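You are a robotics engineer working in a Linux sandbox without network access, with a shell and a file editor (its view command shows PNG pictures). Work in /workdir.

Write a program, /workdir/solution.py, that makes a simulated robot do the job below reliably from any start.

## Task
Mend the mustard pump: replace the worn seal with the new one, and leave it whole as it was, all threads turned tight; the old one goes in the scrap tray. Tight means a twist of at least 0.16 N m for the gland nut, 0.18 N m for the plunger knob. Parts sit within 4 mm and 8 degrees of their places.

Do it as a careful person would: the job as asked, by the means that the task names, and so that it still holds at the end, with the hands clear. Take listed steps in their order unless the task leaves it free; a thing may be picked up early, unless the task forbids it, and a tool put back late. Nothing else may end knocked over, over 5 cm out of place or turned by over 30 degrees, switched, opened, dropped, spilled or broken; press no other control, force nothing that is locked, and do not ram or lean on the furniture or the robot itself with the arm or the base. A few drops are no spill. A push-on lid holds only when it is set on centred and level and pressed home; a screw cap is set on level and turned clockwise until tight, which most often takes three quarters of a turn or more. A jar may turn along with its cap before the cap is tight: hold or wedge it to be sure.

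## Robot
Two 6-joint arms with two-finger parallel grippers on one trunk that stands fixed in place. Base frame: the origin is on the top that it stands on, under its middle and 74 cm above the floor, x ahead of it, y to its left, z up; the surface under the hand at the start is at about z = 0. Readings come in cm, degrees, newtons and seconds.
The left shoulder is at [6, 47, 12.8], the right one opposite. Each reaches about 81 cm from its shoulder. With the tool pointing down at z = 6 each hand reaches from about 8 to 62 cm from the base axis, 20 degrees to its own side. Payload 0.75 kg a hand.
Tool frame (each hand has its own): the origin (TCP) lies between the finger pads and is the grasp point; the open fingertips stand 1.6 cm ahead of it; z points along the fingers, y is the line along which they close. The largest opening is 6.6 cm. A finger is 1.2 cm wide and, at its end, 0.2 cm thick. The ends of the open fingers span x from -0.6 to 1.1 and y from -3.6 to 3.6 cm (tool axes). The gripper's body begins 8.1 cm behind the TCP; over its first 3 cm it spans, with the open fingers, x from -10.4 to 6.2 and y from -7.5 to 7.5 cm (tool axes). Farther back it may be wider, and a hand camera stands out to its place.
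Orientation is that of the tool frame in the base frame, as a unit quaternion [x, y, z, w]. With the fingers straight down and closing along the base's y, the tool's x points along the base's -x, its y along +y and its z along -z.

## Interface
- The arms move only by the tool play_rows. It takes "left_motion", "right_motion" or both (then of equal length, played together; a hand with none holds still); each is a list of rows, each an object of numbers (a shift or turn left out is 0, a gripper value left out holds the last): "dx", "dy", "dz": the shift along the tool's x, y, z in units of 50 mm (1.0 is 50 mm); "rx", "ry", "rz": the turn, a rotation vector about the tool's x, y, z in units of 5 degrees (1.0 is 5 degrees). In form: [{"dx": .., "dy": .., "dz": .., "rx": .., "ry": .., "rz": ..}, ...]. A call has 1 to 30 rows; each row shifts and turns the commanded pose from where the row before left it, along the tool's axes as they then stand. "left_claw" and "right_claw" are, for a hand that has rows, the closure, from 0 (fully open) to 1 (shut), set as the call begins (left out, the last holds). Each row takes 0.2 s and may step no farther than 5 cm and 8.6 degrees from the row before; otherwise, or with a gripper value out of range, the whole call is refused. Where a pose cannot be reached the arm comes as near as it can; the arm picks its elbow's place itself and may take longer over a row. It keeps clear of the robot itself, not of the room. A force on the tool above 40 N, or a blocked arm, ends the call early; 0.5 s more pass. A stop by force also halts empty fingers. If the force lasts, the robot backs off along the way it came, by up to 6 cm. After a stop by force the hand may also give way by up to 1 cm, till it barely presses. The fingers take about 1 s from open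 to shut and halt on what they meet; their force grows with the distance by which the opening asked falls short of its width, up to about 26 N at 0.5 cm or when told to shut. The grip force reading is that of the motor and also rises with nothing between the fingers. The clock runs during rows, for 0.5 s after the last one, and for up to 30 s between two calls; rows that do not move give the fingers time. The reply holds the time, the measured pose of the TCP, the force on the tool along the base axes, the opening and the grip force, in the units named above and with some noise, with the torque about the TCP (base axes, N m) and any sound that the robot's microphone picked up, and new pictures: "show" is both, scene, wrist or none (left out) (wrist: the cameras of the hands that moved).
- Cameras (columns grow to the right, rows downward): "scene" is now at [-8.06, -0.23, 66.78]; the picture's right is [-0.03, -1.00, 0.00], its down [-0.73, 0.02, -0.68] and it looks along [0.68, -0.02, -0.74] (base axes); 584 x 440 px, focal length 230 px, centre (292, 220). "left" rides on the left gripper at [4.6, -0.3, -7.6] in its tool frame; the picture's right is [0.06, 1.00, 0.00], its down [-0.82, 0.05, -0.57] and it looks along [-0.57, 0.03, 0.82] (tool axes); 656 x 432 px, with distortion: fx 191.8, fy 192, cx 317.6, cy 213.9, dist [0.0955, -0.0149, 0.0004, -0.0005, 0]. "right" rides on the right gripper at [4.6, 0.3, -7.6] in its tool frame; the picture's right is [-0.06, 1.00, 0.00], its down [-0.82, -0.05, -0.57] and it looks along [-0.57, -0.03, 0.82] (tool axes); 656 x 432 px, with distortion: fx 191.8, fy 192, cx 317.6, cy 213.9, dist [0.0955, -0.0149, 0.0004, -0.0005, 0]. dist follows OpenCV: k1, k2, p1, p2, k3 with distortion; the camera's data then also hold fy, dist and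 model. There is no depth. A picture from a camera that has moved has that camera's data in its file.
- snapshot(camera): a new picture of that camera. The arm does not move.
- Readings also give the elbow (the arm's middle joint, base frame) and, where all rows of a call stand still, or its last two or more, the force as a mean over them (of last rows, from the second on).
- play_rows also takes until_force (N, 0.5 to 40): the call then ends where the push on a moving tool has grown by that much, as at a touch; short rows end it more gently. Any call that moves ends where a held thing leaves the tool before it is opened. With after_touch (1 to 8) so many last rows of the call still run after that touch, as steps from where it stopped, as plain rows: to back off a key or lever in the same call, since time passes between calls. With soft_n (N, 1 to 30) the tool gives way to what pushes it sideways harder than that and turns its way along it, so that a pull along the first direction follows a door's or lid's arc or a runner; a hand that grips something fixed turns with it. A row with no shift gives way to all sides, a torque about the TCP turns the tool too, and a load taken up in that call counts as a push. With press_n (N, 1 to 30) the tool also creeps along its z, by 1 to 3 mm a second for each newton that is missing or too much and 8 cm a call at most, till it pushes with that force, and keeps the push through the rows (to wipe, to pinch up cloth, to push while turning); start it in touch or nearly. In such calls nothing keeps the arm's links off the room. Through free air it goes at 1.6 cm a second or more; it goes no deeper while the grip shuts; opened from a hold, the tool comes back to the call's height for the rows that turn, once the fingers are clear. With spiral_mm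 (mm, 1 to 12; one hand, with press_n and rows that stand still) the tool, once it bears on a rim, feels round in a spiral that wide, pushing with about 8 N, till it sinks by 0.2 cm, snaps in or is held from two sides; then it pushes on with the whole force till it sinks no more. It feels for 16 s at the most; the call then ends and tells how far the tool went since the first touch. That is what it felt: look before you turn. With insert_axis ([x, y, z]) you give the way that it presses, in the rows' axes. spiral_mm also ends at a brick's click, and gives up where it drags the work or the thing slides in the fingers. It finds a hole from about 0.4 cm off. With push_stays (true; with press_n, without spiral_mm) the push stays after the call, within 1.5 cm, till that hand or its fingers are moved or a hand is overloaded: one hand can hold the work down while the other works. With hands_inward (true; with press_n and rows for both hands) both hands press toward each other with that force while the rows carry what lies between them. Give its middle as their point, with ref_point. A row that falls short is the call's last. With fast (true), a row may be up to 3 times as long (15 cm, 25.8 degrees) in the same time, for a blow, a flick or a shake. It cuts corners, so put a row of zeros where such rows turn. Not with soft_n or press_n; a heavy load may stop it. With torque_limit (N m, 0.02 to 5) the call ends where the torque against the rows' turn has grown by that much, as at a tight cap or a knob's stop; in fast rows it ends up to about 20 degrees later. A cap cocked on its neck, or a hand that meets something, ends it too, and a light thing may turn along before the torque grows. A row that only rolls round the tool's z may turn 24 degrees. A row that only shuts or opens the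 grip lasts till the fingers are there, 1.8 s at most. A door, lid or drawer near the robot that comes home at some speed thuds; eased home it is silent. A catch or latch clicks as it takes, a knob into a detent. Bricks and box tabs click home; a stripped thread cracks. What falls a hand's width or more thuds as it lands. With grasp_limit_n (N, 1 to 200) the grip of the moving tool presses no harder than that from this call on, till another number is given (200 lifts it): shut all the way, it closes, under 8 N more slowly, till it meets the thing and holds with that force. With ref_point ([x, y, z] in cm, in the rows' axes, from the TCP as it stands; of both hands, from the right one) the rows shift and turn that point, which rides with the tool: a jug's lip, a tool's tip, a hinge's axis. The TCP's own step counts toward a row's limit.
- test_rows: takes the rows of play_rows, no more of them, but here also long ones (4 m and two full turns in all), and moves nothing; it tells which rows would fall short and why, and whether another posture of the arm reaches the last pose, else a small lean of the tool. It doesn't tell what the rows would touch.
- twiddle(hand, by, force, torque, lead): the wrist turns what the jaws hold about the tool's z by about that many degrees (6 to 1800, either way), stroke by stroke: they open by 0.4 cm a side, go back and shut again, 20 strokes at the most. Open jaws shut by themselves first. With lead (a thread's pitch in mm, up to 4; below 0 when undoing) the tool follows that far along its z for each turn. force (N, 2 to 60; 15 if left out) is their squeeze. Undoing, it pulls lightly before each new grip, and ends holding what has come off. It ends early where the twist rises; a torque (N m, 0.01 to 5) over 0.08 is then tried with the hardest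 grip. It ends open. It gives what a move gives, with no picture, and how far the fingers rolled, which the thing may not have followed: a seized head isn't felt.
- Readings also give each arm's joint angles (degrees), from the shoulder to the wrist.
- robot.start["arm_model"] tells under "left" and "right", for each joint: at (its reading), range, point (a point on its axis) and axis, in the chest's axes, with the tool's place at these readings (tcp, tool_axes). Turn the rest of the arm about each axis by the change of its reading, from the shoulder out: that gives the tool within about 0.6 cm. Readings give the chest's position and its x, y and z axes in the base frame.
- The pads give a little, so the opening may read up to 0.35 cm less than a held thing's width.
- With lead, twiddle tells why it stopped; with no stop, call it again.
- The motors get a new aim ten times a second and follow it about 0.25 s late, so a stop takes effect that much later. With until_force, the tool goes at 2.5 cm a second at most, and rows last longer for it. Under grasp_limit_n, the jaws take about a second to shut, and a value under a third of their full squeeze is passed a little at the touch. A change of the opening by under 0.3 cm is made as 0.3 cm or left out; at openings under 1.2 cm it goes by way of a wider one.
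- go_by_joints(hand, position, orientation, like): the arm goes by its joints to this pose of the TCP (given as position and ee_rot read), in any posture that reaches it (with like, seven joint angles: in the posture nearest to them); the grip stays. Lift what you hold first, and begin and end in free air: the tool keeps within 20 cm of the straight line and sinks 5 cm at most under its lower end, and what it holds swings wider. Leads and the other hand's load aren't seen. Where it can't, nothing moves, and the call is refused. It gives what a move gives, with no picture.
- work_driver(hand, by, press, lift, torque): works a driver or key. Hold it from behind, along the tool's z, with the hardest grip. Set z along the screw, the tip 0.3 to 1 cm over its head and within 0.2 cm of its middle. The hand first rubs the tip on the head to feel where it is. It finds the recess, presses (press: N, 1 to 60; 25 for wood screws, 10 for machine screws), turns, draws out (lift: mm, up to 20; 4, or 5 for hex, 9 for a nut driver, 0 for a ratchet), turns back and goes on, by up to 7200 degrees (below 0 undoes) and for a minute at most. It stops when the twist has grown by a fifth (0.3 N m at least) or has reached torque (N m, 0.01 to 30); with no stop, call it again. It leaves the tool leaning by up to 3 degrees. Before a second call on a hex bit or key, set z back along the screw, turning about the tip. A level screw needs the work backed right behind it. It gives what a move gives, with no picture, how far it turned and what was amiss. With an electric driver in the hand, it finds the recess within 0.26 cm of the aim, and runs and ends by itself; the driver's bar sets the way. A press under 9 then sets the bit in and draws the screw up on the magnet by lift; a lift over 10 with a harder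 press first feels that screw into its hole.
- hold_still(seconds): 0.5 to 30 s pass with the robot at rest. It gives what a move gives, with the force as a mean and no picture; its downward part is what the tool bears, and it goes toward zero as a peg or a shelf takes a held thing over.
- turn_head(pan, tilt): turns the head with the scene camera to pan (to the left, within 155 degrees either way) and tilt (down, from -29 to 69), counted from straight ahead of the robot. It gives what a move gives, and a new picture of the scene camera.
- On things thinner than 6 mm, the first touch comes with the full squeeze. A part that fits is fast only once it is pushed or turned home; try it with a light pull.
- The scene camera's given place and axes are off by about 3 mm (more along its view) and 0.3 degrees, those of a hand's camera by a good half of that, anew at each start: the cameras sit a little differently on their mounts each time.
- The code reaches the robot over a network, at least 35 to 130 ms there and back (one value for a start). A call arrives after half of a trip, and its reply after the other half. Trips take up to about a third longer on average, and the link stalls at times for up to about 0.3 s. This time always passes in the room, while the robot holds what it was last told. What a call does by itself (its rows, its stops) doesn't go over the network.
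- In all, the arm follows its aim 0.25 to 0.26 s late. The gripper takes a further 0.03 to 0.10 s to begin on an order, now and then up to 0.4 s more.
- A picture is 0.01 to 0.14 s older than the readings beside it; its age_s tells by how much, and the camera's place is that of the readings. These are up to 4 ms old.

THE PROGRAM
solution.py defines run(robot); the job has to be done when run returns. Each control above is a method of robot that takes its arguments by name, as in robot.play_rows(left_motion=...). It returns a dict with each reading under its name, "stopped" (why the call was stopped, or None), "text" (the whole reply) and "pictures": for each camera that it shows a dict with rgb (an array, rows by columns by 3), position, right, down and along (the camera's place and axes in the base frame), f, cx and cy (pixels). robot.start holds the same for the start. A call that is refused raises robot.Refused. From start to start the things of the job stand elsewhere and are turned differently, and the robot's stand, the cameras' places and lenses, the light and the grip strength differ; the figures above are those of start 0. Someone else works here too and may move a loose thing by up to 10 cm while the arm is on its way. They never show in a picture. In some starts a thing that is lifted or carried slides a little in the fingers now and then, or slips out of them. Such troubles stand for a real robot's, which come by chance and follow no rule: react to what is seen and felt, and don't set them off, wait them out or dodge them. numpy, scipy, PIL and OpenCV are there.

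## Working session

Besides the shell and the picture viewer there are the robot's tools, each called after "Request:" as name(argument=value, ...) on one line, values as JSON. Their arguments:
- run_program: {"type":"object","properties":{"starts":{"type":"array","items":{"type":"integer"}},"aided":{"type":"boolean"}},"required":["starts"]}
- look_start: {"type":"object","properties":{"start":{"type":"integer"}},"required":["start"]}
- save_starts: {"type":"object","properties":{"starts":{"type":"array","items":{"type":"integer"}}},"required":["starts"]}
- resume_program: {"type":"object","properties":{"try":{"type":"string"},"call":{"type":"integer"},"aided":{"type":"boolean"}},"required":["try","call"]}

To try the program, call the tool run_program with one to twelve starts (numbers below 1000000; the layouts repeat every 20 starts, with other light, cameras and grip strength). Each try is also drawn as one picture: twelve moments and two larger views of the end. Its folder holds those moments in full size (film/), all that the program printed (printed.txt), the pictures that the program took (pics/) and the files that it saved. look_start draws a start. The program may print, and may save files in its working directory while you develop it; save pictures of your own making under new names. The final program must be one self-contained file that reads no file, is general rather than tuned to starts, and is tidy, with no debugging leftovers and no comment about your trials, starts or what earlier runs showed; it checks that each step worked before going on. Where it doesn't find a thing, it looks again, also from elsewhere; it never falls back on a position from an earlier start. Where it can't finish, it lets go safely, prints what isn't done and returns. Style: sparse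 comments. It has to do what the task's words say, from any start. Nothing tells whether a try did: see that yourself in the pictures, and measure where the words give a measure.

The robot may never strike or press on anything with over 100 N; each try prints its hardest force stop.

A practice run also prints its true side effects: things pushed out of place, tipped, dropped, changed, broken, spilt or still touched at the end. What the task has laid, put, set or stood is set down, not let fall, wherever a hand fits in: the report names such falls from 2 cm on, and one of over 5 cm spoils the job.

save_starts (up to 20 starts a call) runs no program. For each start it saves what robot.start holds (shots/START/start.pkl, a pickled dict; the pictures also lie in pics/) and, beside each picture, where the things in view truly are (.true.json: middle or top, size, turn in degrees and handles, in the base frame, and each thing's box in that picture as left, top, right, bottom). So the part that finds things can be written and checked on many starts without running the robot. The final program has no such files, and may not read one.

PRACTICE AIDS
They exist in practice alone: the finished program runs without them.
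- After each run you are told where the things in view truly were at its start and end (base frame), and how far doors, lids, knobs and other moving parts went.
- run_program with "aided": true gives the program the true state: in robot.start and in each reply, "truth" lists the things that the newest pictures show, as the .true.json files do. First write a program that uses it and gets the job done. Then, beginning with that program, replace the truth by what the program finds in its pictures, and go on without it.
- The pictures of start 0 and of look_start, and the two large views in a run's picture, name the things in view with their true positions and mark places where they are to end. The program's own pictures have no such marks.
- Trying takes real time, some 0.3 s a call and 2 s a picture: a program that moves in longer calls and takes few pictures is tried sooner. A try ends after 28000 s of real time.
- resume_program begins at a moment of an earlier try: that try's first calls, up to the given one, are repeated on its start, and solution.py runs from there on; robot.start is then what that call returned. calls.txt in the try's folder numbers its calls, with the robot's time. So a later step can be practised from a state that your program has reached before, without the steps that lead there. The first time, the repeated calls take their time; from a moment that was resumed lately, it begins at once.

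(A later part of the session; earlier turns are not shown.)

```bash
cd /workdir; cat src/b_hand.py; cat src/c_parts.py
```

```text
JOINTS = [0, 1, 3, 4, 5, 6]
PLAY = np.array([.17, .85, .45, .22, .3, .3])  # how far friction leaves each joint behind its aim
RUN_UP = np.array([.3, .7, .9, .35, .5, 0])  # and how far each has to go to get over it
SAG = 2.5
GIVE = 7  # by so much the upright tool may lean to reach high
OPEN = 6.6
RAIL = 385  # from this row down a hand's picture shows the gripper
TIP = 1.65
FINGER_EDGE = np.array([[1.507, 1.635, -1.5], [.928, .014, 1.712], [-.08, -.01, 1.646], [-1.762, .454, -3.]])
FINGER_HULL = np.r_[FINGER_EDGE, [[2., 3.2, -4.], [2.2, 4.5, -6.], [-2.6, .7, -5.5], [-2.6, 4.5, -5.5]]]
KEYS = ('dx', 'dy', 'dz', 'rx', 'ry', 'rz')
STILL = np.zeros((1, 6))


class Trouble(Exception):
    pass


class FellShort(Trouble):
    pass


def lattice(*spans, step):
    """Points on the faces of a box."""
    P = np.stack(np.meshgrid(*(np.linspace(a, b, int((b - a) / step) + 2) for a, b in spans)), -1).reshape(-1, 3)
    return np.unique(P[((P == P.min(0)) | (P == P.max(0))).any(1)], axis=0)


FINGER = np.r_[lattice((-.3, 1.), (0, .3), (.6, TIP), step=1.2), lattice((-1.2, 1.4), (0, 1.2), (-1.2, -.4), step=1.4),
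               lattice((-2, 1.8), (.4, 2.6), (-3.4, -2.4), step=1.5), lattice((-2.3, 2.2), (.4, 2.7), (-5.8, -4.4), step=1.6)]
BODY = np.r_[lattice((-2.4, 2.4), (-7.5, 7.5), (-9.4, -7), step=1.7), lattice((3.5, 6.2), (-1.2, 1.2), (-9, -7.2), step=1.9),
             lattice((-11.2, -7.5), (-2.7, 2.7), (-13, -9.3), step=1.9), lattice((-6, -4), (-2.7, 2.7), (-13, -10.6), step=2.5),
             lattice((-3.2, 3.2), (-3.2, 3.2), (-22, -12), step=3.4)]


class Hand:
    """One arm. Its poses are those of a model that is corrected by what its camera sees."""

    def __init__(self, robot, side):
        self.robot, self.side, self.sign = robot, side, 1 if side == 'left' else -1
        model, chest = robot.start['arm_model'][side], np.array([0, 0, robot.start['chest position'][2]])
        self.q0, self.range = np.array(model['at'])[JOINTS], np.array(model['range'], float)[JOINTS]
        self.range[[2, 4], 0] = 25, 10  # keeps the elbow bent and the wrist from flipping
        self.points, self.axes = np.array(model['point'])[JOINTS] + chest, unit(np.array(model['axis'])[JOINTS])
        self.base = self.points[0] * FLAT
        self.p0 = np.array(model['tcp']) + chest
        self.R0 = Rotation.from_matrix(np.array(model['tool_axes']).T).as_matrix()
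        self.mount = np.array([4.66, -.28 * self.sign, -7.57])
        self.mount_R = Rotation.from_euler('zyx', (90 - 4.2 * self.sign, -35, -2.42 * self.sign), degrees=True).as_matrix()
        self.fix = np.zeros(12)  # joint offsets, shift and turn of the camera
        self.load, self.grip = None, None
        self.take(robot.start)
        self.along = -UP
        self.drop_aim()

    def chain(self, q):
        R, t, points, axes = np.eye(3), np.zeros(3), [], []
        for point, axis, turn in zip(self.points, self.axes, q - self.q0):
            points.append(R @ point + t)
            axes.append(R @ axis)
            Q = rot(axis * turn)
            t, R = t + R @ (point - Q @ point), R @ Q
        return R @ self.p0 + t, R @ self.R0, np.array(points), np.array(axes)

    def pose(self, q):
        return self.chain(q + self.fix[:6])[:2]

    def jacobian(self, q):
        p, R, points, axes = self.chain(q)
        return p, R, np.vstack([np.radians(np.cross(axes, p - points).T), axes.T])

    def solve(self, p, along, roll, q):
        """Joint angles near q that put the TCP at p with the fingers pointing along; None if out of reach."""
        q = np.r_[q[:5], roll]
        for _ in range(20):
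            at, R, J = self.jacobian(q + self.fix[:6])
            e = np.r_[p - at, R[:, :2].T @ np.degrees(np.cross(R[:, 2], along))]
            if abs(e).max() < 3e-3:
                return q
            J = np.vstack([J[:3], R[:, :2].T @ J[3:]])[:, :5]
            step = np.linalg.solve(J.T @ J + 1e-4 * np.eye(5), J.T @ e)
            q[:5] += step * min(1, 25 / abs(step).max())
            q[:5] = np.clip(q[:5], self.range[:5, 0] + 3, self.range[:5, 1] - 2)
        return None

    def posture(self, p, along, roll=0.):
        out = p - self.base
        yaw = self.q0[0] + self.axes[0, 2] * np.degrees(np.arctan2(out[1], out[0]) - self.heading())
        return self.solve(p, along, roll, np.array([yaw, 20, 95, 0, 70, 0]))

    def upright(self, p, roll=0.):
        """Posture with the fingers down, or at the edge of its reach leaning outward a little."""
        for lean in np.radians(range(GIVE)):
            q = self.posture(p, unit(lean * unit((p - self.base) * FLAT) - UP), roll)
            if q is not None:
                return q

    def heading(self):
        out = self.points[4] - self.base
        return np.arctan2(out[1], out[0])

    def rolled(self, q, x):
        """q with the roll that brings the tool's x nearest to x."""
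        R = self.pose(q)[1]
        roll = (q[5] - self.sign * np.degrees(np.arctan2(R[:, 1] @ x, R[:, 0] @ x)) + 180) % 360 - 180
        return np.r_[q[:5], np.clip(roll, -170, 170)]

    def placed(self, p, R, near=None):
        """Posture with the TCP at p and these tool axes; None if out of reach."""
        q = self.posture(p, R[:, 2]) if near is None else self.solve(p, R[:, 2], near[5], near)
        return None if q is None else self.rolled(q, R[:, 0])

    def backed(self, q, by):
        p, R = self.pose(q)
        return self.placed(p - by * R[:, 2], R, q)

    def take(self, reply):
        q = np.array(reply[self.side + '_joint angles'])[JOINTS]
        p, R, J = self.jacobian(q)
        read = Rotation.from_quat(reply[self.side + '_ee_rot']).as_matrix()
        Jw = J.T * np.array([100, 100, 100, 15, 15, 15.]) ** 2
        e = np.r_[reply[self.side + '_position'] - p, rotvec(read @ R.T)]
        self.q = q + np.linalg.solve(Jw @ J + 900 * np.eye(6), Jw @ e)
        self.p, self.R = self.pose(self.q)
        self.width, self.twist = reply[self.side + '_grip_width'], reply[self.side + '_torque'][2]
        return reply

    def drop_aim(self):
        """Begins afresh from where the hand is, as the robot does after a stop."""
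        self.lag, self.sag, self.aim = np.zeros(6), np.zeros(6), self.chain(self.q)[:2]

    def trail(self, lag, sag):
        """Notes how far the joints are behind the aim; more than they can sag is put down to the reckoning of the aim."""
        self.lag, self.sag = lag, sag / max(1, abs(sag).max() / SAG)
        (p0, R0), (p1, R1) = self.chain(self.q + sag)[:2], self.chain(self.q + self.sag)[:2]
        self.aim = self.aim[0] + p1 - p0, R1 @ R0.T @ self.aim[1]

    def play(self, rows, width=None, **options):
        """Plays rows of shifts (cm) and turns (degrees) along the tool's axes."""
        options[self.side + '_motion'] = [dict(zip(KEYS, (np.array(row) / 5).tolist())) for row in rows]
        if width is not None:
            options[self.side + '_claw'] = float(np.clip(1 - width / OPEN, 0, 1))
        reply = self.take(self.robot.play_rows(**options))
        for row in rows:
            p, R = self.aim
            self.aim = p + R @ row[:3], R @ rot(row[3:])
        short = 'out of reach' in reply['text'] or np.linalg.norm(self.aim[0] - self.chain(self.q + self.sag)[0]) > 5
        if reply['stopped'] or short or 'spiral_mm' in options:
            self.drop_aim()
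        if self.load and self.slipped():
            raise Trouble(f'the {self.load.name} slipped from the fingers')
        if reply['stopped'] and not {'torque_limit', 'spiral_mm'} & set(options):
            raise Trouble(f'the {self.side} arm was stopped: {reply["stopped"]}')
        if short and 'spiral_mm' not in options:
            raise FellShort(f'the {self.side} hand did not get where it was sent')
        return reply

    def follow(self, path, touching=False):
        """Plays a joint path, aiming ahead of each joint by its friction."""
        lag, anchor, (p, R), rows = self.lag, self.q, self.aim, []
        for q in path:
            moves = abs(q - anchor) > .3 * PLAY
            lag, anchor = np.where(moves, PLAY * np.sign(q - anchor), lag), np.where(moves, q, anchor)
            p1, R1 = self.chain(q + lag + self.sag)[:2]
            for left in range(int(max(np.linalg.norm(p1 - p) / 4.8, np.linalg.norm(rotvec(R.T @ R1)) / 8.4)) + 1, 0, -1):
                rows.append(np.r_[R.T @ (p1 - p), rotvec(R.T @ R1)] / left)
                p, R = p + R @ rows[-1][:3], R @ rot(rows[-1][3:])
        along = self.pose(path[-1])[1][:, 2]
        self.along = along if angle(along, -UP) > GIVE else -UP
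        try:
            for i in range(0, len(rows), 30):
                self.play(rows[i:i + 30])
        except FellShort:
            i = np.linalg.norm(np.array(path) - self.q, axis=1).argmin()
            if np.linalg.norm(self.pose(path[i])[0] - self.p) > 2.5:
                raise
            return self.follow(path[i + 1:], touching) if path[i + 1:] else None
        behind = path[-1] + lag - self.q
        lag = np.clip(behind, -1.5 * PLAY, 1.5 * PLAY)
        self.trail(lag, self.sag if touching else self.sag + behind - lag)

    def line(self, q, end, step=3.):
        """Joint path from q to end, with the TCP on a straight line if that is within reach."""
        (p0, R0), (p1, R1) = self.pose(q), self.pose(end)
        swing = abs(end[5] - q[5]) + abs(end[0] - q[0]) + angle(R0[:, 2], R1[:, 2])
        n, path = int(max(np.linalg.norm(p1 - p0) / step, swing / 7)) + 1, [q]
        for t in np.arange(1, n + 1) / n:
            along = unit(R0[:, 2] * (1 - t) + R1[:, 2] * t)
            path.append(self.solve(p0 + (p1 - p0) * t, along, q[5] + (end[5] - q[5]) * t, path[-1]))
            if path[-1] is None or abs(path[-1] - path[-2]).max() > 20:
                return list(np.linspace(q, end, max(n, int(abs(end - q).max() / 6) + 1) + 1)[1:])
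        return path[1:]

    def reach(self, p, R=None):
        """Posture at p with these tool axes, or with the present ones."""
        R = np.c_[self.R[:, :2], self.along] if R is None else R
        q = self.placed(p, R, self.q)
        if q is None and angle(R[:, 2], -UP) < GIVE:
            q = self.upright(p, self.q[5])
        if q is None:
            raise Trouble(f'the {self.side} hand does not reach {np.round(p, 1)}')
        return q

    def move(self, p, R=None, step=3., touching=False):
        self.follow(self.line(self.q, self.reach(p, R), step), touching)

    def settle(self, p, across, deep=.26):
        """Comes up to p from behind, correcting the aim each time, as sticking joints ignore small steps."""
        end = self.reach(p)
        back = self.reach(p - .6 * self.along) - end
        way = np.where([0, 1, 1, 0, 1, 0] * back > 0, -1, 1)
        start = end - way * np.maximum(abs(back), RUN_UP)
        path = self.line(self.q, start, 1.5)
        for gain in (1, .6, .6, .6, .6):
            e = self.R.T @ (p - self.p)
            if np.hypot(*e[:2]) < across and abs(e[2]) < deep:
                break
            self.follow(path + [start, (start + end) / 2, end], True)
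            self.trail(way * PLAY, self.sag + gain * (end - self.q))
            path = [start]

    def relax(self, down=0.):
        """Aims where the hand is, so that it pulls on nothing."""
        (p, R), (p1, R1) = self.aim, self.chain(self.q + self.sag)[:2]
        self.lag = np.zeros(6)
        self.play([np.r_[R.T @ (p1 - down * UP - p), rotvec(R.T @ R1)] / 2] * 2)

    def feel(self):
        """Presses down and circles until what it holds sinks no more."""
        self.play(STILL, press_n=5, spiral_mm=3, insert_axis=(-UP @ self.aim[1]).tolist())

    def spin(self, roll):
        """Rolls the wrist alone."""
        turn = (roll - self.q[5]) * -self.sign
        n = int(abs(turn) // 23) + 1
        self.play([[0, 0, 0, 0, 0, turn / n]] * n)

    def shut(self, force):
        self.play(STILL, 0, grasp_limit_n=force)

    def open(self, width):
        p, q, self.load = self.p, self.q, None
        self.play(STILL, width)
        if np.linalg.norm(self.p - p) > .3:  # it had been straining toward an aim that lies farther on
            self.lag = PLAY * np.sign(self.q - q) * (abs(self.q - q) > .3 * PLAY)
            self.aim = self.chain(self.q + self.lag + self.sag)[:2]

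    def slipped(self):
        return self.width < .72 * self.grip

    def load_pose(self):
        return self.p + self.R @ self.load.held[0], self.R @ self.load.held[1]

    def outline(self, width):
        """Points on the hand and on what it holds, in the tool frame."""
        finger = FINGER + [0, width / 2, 0]
        held = [self.load.points(*self.load.held)] if self.load else []
        return np.concatenate([finger, finger * [1, -1, 1], BODY] + held)

    def camera(self, q, fix):
        p, R = self.chain(q + fix[:6])[:2]
        return R @ self.mount_R @ rot(fix[9:12]), p + R @ (self.mount + fix[6:9])

    def look(self):
        reply = self.play(STILL, show='wrist')
        view = View(reply['pictures'][self.side], *self.camera(self.q, self.fix))
        fingers = [self.p + ((FINGER_HULL + [0, self.width / 2, 0]) * [1, side, 1]) @ self.R.T for side in (-1, 1)]
        view.q, view.free = self.q, ~view.shadow(fingers, 3)
        view.free[RAIL:] = False
        return view

    def find_mount(self, reply):
        """Finds how the camera sits on the hand from the outline of the open fingers."""
        view = View(reply['pictures'][self.side], self.mount_R, self.mount)
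        P, T = [], []
        for side in (-1, 1):
            corners = (FINGER_EDGE + [0, OPEN / 2, 0]) * [1, side, 1]
            for a, b, n in zip(corners, corners[1:], (16, 8, 20)):
                P.append(np.linspace(a, b, n + 4)[2:-2])
                T.append(np.tile(side * (b - a), (n, 1)))
        P, T, x = np.concatenate(P), np.concatenate(T), np.zeros(3)
        for reach in (12, 10, 8, 6, 4, 3, 2, 2):
            uv = view.project(P - x)
            n = unit(view.project(P + .001 * T - x) - uv)[:, ::-1] * [-1, 1]
            offset, weight = find_edges(view, 'dark', uv, n, reach)
            x = refine(lambda x: ((view.project(P - x) - uv) * n).sum(1) - offset, x, np.full(3, .25), weight, reach / 4, 2)
        found = np.mean((abs(offset) < .7) & (weight > .3)) > .6
        self.mount = self.mount + x * found
        return found

    def calibrate(self, fits, foot):
        """Corrects the arm model so that the upright pump stands in one place in all these views."""
        def residual(x):
            out, c = [], foot + np.r_[x[12:], 0]
            for fit in fits:
                (R, t), (P, uv, n) = self.camera(fit.view.q, x), fit.points
                out.append(((fit.view.pixels((c + P @ basis(UP, t - c).T - t) @ R) - uv) * n).sum(1))
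            return np.concatenate(out)

        sigma = np.array([1.2, .8, 1.2, 2, 2, 2, .03, .03, .05, .25, .25, .25, .5, .5])
        x = refine(residual, np.zeros(14), sigma, .3, 30)
        x = refine(residual, x, sigma, .3, 1)
        if np.mean(abs(residual(x)) > 1.5) > .15:
            raise Trouble('the views of the pump do not agree')
        self.fix = x[:12]
        self.p, self.R = self.pose(self.q)
        return foot + np.r_[x[12:], 0]


LID_Z, SPOUT_Z, ROD_TOP = 10.4, 11.8, 20.8
PUMP = [(5.9, 0, LID_Z), (1.6, LID_Z, 12.7), (.6, 12.7, ROD_TOP)]
JAR = Shape([(5.7, 0, 10)], [('near', 5.7, 0, 'dark')])
LID = Shape([(6, -.5, 0)], [('far', 6, 0, 'grey')])
NUT_TOP = Shape([(2.15, 0, 4.)], [('all', 2.14, 4., 'dark')])
KNOB_TOP = Shape([(2.05, 0, 1.7), (1.89, 1.7, 2.02)],
                 [('back', 1.89, 2.02, 'yellow'), ('far', 2.05, 1.7, 'yellow'), ('near', 2.05, .04, 'yellow'),
                  ('side', 2.05, (0, 1.7), 'yellow')])
KNOB = Shape([(2.05, 0, 1.48), (1.8, 1.48, 1.9)],
             [('top', 1.8, 1.9, 'yellow'), ('top', 2.05, 1.48, 'yellow'), ('bottom', 2.05, 0, 'yellow'),
              ('side', 2.05, (0, 1.48), 'yellow')], .07)


def cylinder(r, h, channel, rough=.07):
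    return Shape([(r, 0, h)], [('top', r, h, channel), ('bottom', r, 0, channel), ('side', r, (0, h), channel)], rough)


def by_ends(axis):
    return abs(axis[1]) > .7


def squared(axis):
    """An axis in the tool frame as the flat fingers leave it."""
    return unit(axis * ([0, 1, 0] if by_ends(axis) else [1, 0, 1]))


class Part:
    """A part of the pump, whose foot belongs at the height seat."""
    pitch = 0.

    def __init__(self, name, shape, colour, seat, force=20, fill=.2):
        self.name, self.shape, self.colour, self.seat, self.free, self.force = name, shape, colour, seat, seat, force
        self.fill = fill  # how well its colour has to match its outline
        self.radius, self.height, self.width = shape.radius, shape.height, 2 * shape.radius - .07
        self.hold = 2.6 if self.height > 3 else 1.9  # height of the TCP above its foot
        self.level = seat  # None while it is off the pump
        self.cocked = False  # whether it has fallen onto its thread, and so may sit askew
        self.centre, self.axis = None, UP  # where it was last seen off the pump
        self.missed = []  # where the fingers have closed on it in vain
        self.held = None  # its centre and axis in the tool frame

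    def lose(self):
        self.level, self.centre, self.cocked = None, None, False

    def points(self, centre, axis, margin=0.):
        return rims(self.radius + margin, -self.height / 2 - margin, self.height / 2 + margin, centre, axis)

    def rise(self, axis):
        """Height of its centre above what it rests on."""
        return self.height / 2 * abs(axis[2]) + self.radius * np.hypot(axis[0], axis[1])

    def span(self, axis):
        """Its size between the fingers, if its axis in the tool frame is this."""
        return self.height if by_ends(axis) else self.width

    def slant(self, axis):
        """The lean of the tool that stands it upright, if its axis in the tool frame is this."""
        turn = 90 if by_ends(axis) else np.degrees(np.arctan2(axis[0], -axis[2]))
        return turn if self.pitch else (turn + 90) % 180 - 90

    def way_up(self, view, centre, axis):
        return axis if axis[2] >= 0 else -axis

    def fit(self, view, centre, axis, **options):
        """Its centre and axis from a guess at them, and the share of its outline that is seen there."""
        fit = Fit(view, [self.shape], centre - axis * self.height / 2, axis, **options)
        return fit.at(self.height / 2), fit.axis, fit.share[0] * min(1, fit.count[0] / 15)

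    def locate(self, view, near, table):
        """Finds how it stands or lies near a place; False if it is not there."""
        patch, floor = view.mask(self.colour) & view.shadow([rims(self.radius + 2, -2, 2, near)]), table.floor(near)
        plain = ~table.pump_edges(view)

        def rest(axis, search):
            centre, lying = view.on_plane(view.project(near), floor + self.rise(axis))[0], abs(axis[2]) < .1
            centre, axis, share = self.fit(view, centre, axis, shift=np.array([.6, .6, .1]), tilt=6 if lying else .5, search=search)
            body = view.shadow([self.points(centre, axis)])
            overlap = (body & patch).sum() / ((body | patch & plain).sum() + 1)
            room = table.from_pump(self.points(centre, axis)).min() > -.5
            score = (share + overlap - .05 * lying) * (share > .42 and overlap > self.fill and room)
            return score, centre, unit(axis * FLAT) if lying else UP * np.sign(axis[2])

        ring_on_lid = floor == LID_Z and self.height < 1.5  # on its side it would have rolled off
        axes = [UP, -UP] + [heading(turn) for turn in range(0, 360, 24) if not ring_on_lid]
        poses = [rest(UP if ring_on_lid else self.axis, 12)]
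        for search, enough in ((12, 1.5), (30, 1.2)):
            if max(pose[0] for pose in poses) < enough:
                poses += [rest(axis, search) for axis in axes]
        score, centre, axis = max(poses, key=lambda pose: pose[0])
        if score > 1:
            self.centre, self.axis = centre, self.way_up(view, centre, axis if axis @ self.axis > -.5 else -axis)
        return score > 1


class Screwed(Part):
    """A part that comes off its thread at the height free; bore is the radius of the hole in its foot."""

    def __init__(self, name, shape, colour, seat, free, pitch, tight, bore, from_above):
        super().__init__(name, shape, colour, seat, fill=.35)
        self.free, self.pitch, self.tight, self.bore, self.from_above = free, pitch, tight, bore, from_above

    def way_up(self, view, centre, axis):
        """Tells top from foot by the dark bore, if an end faces the camera."""
        out = axis * np.sign(axis @ (view.t - centre))
        end = centre + out * self.height / 2
        inner, outer = (view.values(view.rgb.sum(2), np.concatenate([rims(r, 0, 0, end, out) for r in radii]))
                        for radii in (self.bore * np.array([.55, .7, .85]), self.bore + np.array([.25, .35])))
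        if angle(out, unit(view.t - end)) > 55 or min(len(inner), len(outer)) < 30:
            return axis
        return -out if np.percentile(inner, 25) < .7 * np.median(outer) else out
```

```bash
cd /workdir; cat src/d_table.py
```

```text
def disc(r):
    return cv2.getStructuringElement(cv2.MORPH_ELLIPSE, (2 * int(r / CELL) + 1,) * 2)


def large(cells, r):
    """The patches, or their parts, that are wide enough to hold a disc."""
    return (cv2.dilate(cv2.morphologyEx(cells.astype(np.uint8), cv2.MORPH_OPEN, disc(r)), disc(3)) & cells) > 0


def distance(cells):
    return CELL * (distance_transform_edt(~cells) - distance_transform_edt(cells))


def sample(field, P):
    return map_coordinates(field, ((np.atleast_2d(P) - GROUND[0, 0])[:, :2] / CELL).T, order=1, mode='nearest')


def from_above(view, mask, z=0.):
    return cv2.remap(mask.astype(np.uint8), view.project(GROUND + z * UP).astype(np.float32), None, cv2.INTER_NEAREST)


def beside(across, above):
    """Distance from an upright body, from the distances to its side and to its top."""
    return np.hypot(np.maximum(across, 0), np.maximum(above, 0)) + np.minimum(np.maximum(across, above), 0)


class Plate:
    """A flat oblong thing on the table."""

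    def __init__(self, colour, length, width, top):
        self.colour, self.size, self.top = colour, np.array([length, width]), top
        self.middle, self.axes = np.full(3, 1e3), np.eye(3)

    def find(self, view):
        _, labels, stats, _ = cv2.connectedComponentsWithStats(view.mask(self.colour).astype(np.uint8))
        for i in np.argsort(-stats[1:, 4])[:20] + 1:
            P = view.on_plane(np.argwhere(labels == i)[:, ::-1], .8 * self.top)[:, :2].astype(np.float32)
            middle, sides, turn = cv2.minAreaRect(P)
            oblong = cv2.contourArea(cv2.convexHull(P)) > .85 * np.prod(sides)
            if oblong and (abs(np.sort(sides)[::-1] / self.size - 1) < .2).all():
                self.middle, self.axes = np.r_[middle, 0], rot((turn + 90 * (sides[0] < sides[1])) * UP)
                return True
        return False

    def inside(self, P):
        return (self.size / 2 - abs((P - self.middle) @ self.axes)[..., :2]).min(-1)


class Table:
    """What stands on the table and where there is room."""

    def __init__(self, parts):
        self.parts, self.pump, self.spout, self.first = parts, None, None, None
        self.tall, self.bare, self.unsure = None, None, None  # maps of distances
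        self.tray, self.board = Plate('red', 15, 11, 2.5), Plate('white', 7, 7, .8)

    def solids(self):
        return PUMP + [(part.radius, part.level, part.level + part.height) for part in self.parts if part.level is not None]

    def pump_bodies(self):
        """The jar, and then all that stands on its lid."""
        bodies = [rims(r + .3, z0, z1 + .3, self.pump, n=32) for r, z0, z1 in self.solids()]
        if self.spout is not None:
            bodies += [rims(.8, 4, 10.6, self.pump + SPOUT_Z * UP, self.spout),
                       rims(.8, LID_Z, SPOUT_Z + .5, self.pump + 4.5 * self.spout),
                       rims(.8, 9, SPOUT_Z, self.pump + 10 * self.spout)]
        return bodies

    def pump_edges(self, view):
        """The pixels that show the lid's rim and what belongs on the lid."""
        outer, inner = (view.shadow([rims(r, LID_Z, LID_Z, self.pump, n=32)]) for r in (6.7, 5.3))
        return outer & ~inner | view.shadow(self.pump_bodies()[1:], 2)

    def find_pump(self, view):
        """Finds the pump by its lid, a grey disc with bare table around it."""
        inner, outer = disc(5.5).astype(np.float32), disc(8.5) - np.pad(disc(6.5), int(2 / CELL)).astype(np.float32)
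        steel = from_above(view, view.mask('steel'), LID_Z).astype(np.float32)
        wood = from_above(view, view.mask('wood'), LID_Z).astype(np.float32)
        score = cv2.filter2D(steel, -1, inner / inner.sum()) * cv2.filter2D(wood, -1, outer / outer.sum())
        score *= (GROUND[..., 0] > 8) & (abs(GROUND[..., 1]) < 40)
        foot = GROUND[np.unravel_index(score.argmax(), score.shape)]
        if score.max() < .3:
            return False
        foot = Fit(view, [JAR, LID], foot, UP, [0, LID_Z], np.array([.7, .7, .1]), .1).foot * FLAT
        if self.spout is not None and np.linalg.norm(foot - self.pump) > 2.5:
            self.spout = None
        self.pump = foot
        return True

    def find_spout(self, views):
        """Finds the way in which a thin grey stripe leads out from the lid, if one stands out."""
        ways, score = np.array([heading(turn) for turn in range(0, 360, 2)]), 0
        for view in views:
            for r in np.arange(6.5, 10, .5):
                uv = [view.project(self.pump + r * ways + side * np.cross(UP, ways) + SPOUT_Z * UP) for side in (0, .9, -.9)]
                middle, *sides = (map_coordinates(view.channel('grey'), u.T[::-1], order=1, mode='nearest') for u in uv)
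                score = score + np.clip(middle - np.maximum(*sides), 0, 3) * view.sees(uv[0])
        best = ways[score.argmax()]
        if score.max() > 2 * score[ways @ best < .95].max():
            self.spout = best

    def map(self, view):
        """Whatever is not bare table is taken to be tall if it is large; a lost part is where it has changed or is hidden."""
        self.first = self.first or view
        view.compare(self.first)
        wood, red = from_above(view, view.mask('wood')), from_above(view, view.mask('red'))
        behind = from_above(view, view.shadow(self.pump_bodies(), 1))
        taken = 1 - cv2.morphologyEx(wood, cv2.MORPH_CLOSE, disc(.5))
        other = cv2.morphologyEx(taken & ~behind & ~cv2.dilate(red, disc(2)) & 1, cv2.MORPH_CLOSE, disc(1))
        tall = large(other, 4.5)
        if self.tall is not None and not large((self.tall < 0) & ~tall, 1.5).any():
            tall &= (self.tall < 1) | large(tall & (self.tall > 0), 3)
        self.tall, self.bare = distance(tall), distance((taken | behind) > 0)
        self.unsure = distance((from_above(view, view.changed) | behind) > 0)

    def floor(self, p):
        if np.linalg.norm((p - self.pump) * FLAT) < 5.7:
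            return LID_Z
        return .4 if self.tray.inside(p) > 0 else self.board.top * (self.board.inside(p) > 0)

    def on_edge(self, p):
        """Whether a small part at p may be leaning on the board's edge."""
        return -1.9 < self.board.inside(p) < .5

    def shows_tray(self, view, p):
        """Whether the tray's floor is seen on all sides of p."""
        red = view.values(view.mask('red'), rims(2.3, .4, .4, p * FLAT))
        return len(red) > 6 and red.mean() > .6

    def from_pump(self, P):
        r = np.linalg.norm((P - self.pump) * FLAT, axis=1)
        return np.min([beside(r - radius, P[:, 2] - top) for radius, _, top in PUMP], 0)

    def clearance(self, P, parts=()):
        """Distance of each point from the nearest thing."""
        Q, z = P - self.pump, P[:, 2]
        r = np.hypot(Q[:, 0], Q[:, 1])
        gaps = [beside(sample(self.tall, P), z - 27), self.from_pump(P),
                beside(abs(self.tray.inside(P) - .3) - .3, z - self.tray.top), beside(-self.board.inside(P), z - self.board.top),
                beside(np.linalg.norm((P - self.board.middle) * FLAT, axis=1) - .4, z - 1.6)]
        if self.spout is None:
            gaps.append(beside(r - 11, z - SPOUT_Z - 1))
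        else:
            gaps.append(beside(np.linalg.norm(Q * FLAT - np.clip(Q @ self.spout, 4, 10.2)[:, None] * self.spout, axis=1) - .6,
                               np.maximum(z - SPOUT_Z - 1, 8.5 - z)))
        for part in parts:
            if part.level is not None:
                gaps.append(beside(r - part.radius, z - part.level - part.height))
            elif part.centre is not None:
                reach = np.hypot(part.radius, part.height / 2)
                gaps.append(np.linalg.norm(P - part.centre, axis=1) - reach)
        return np.min(gaps, 0)
```

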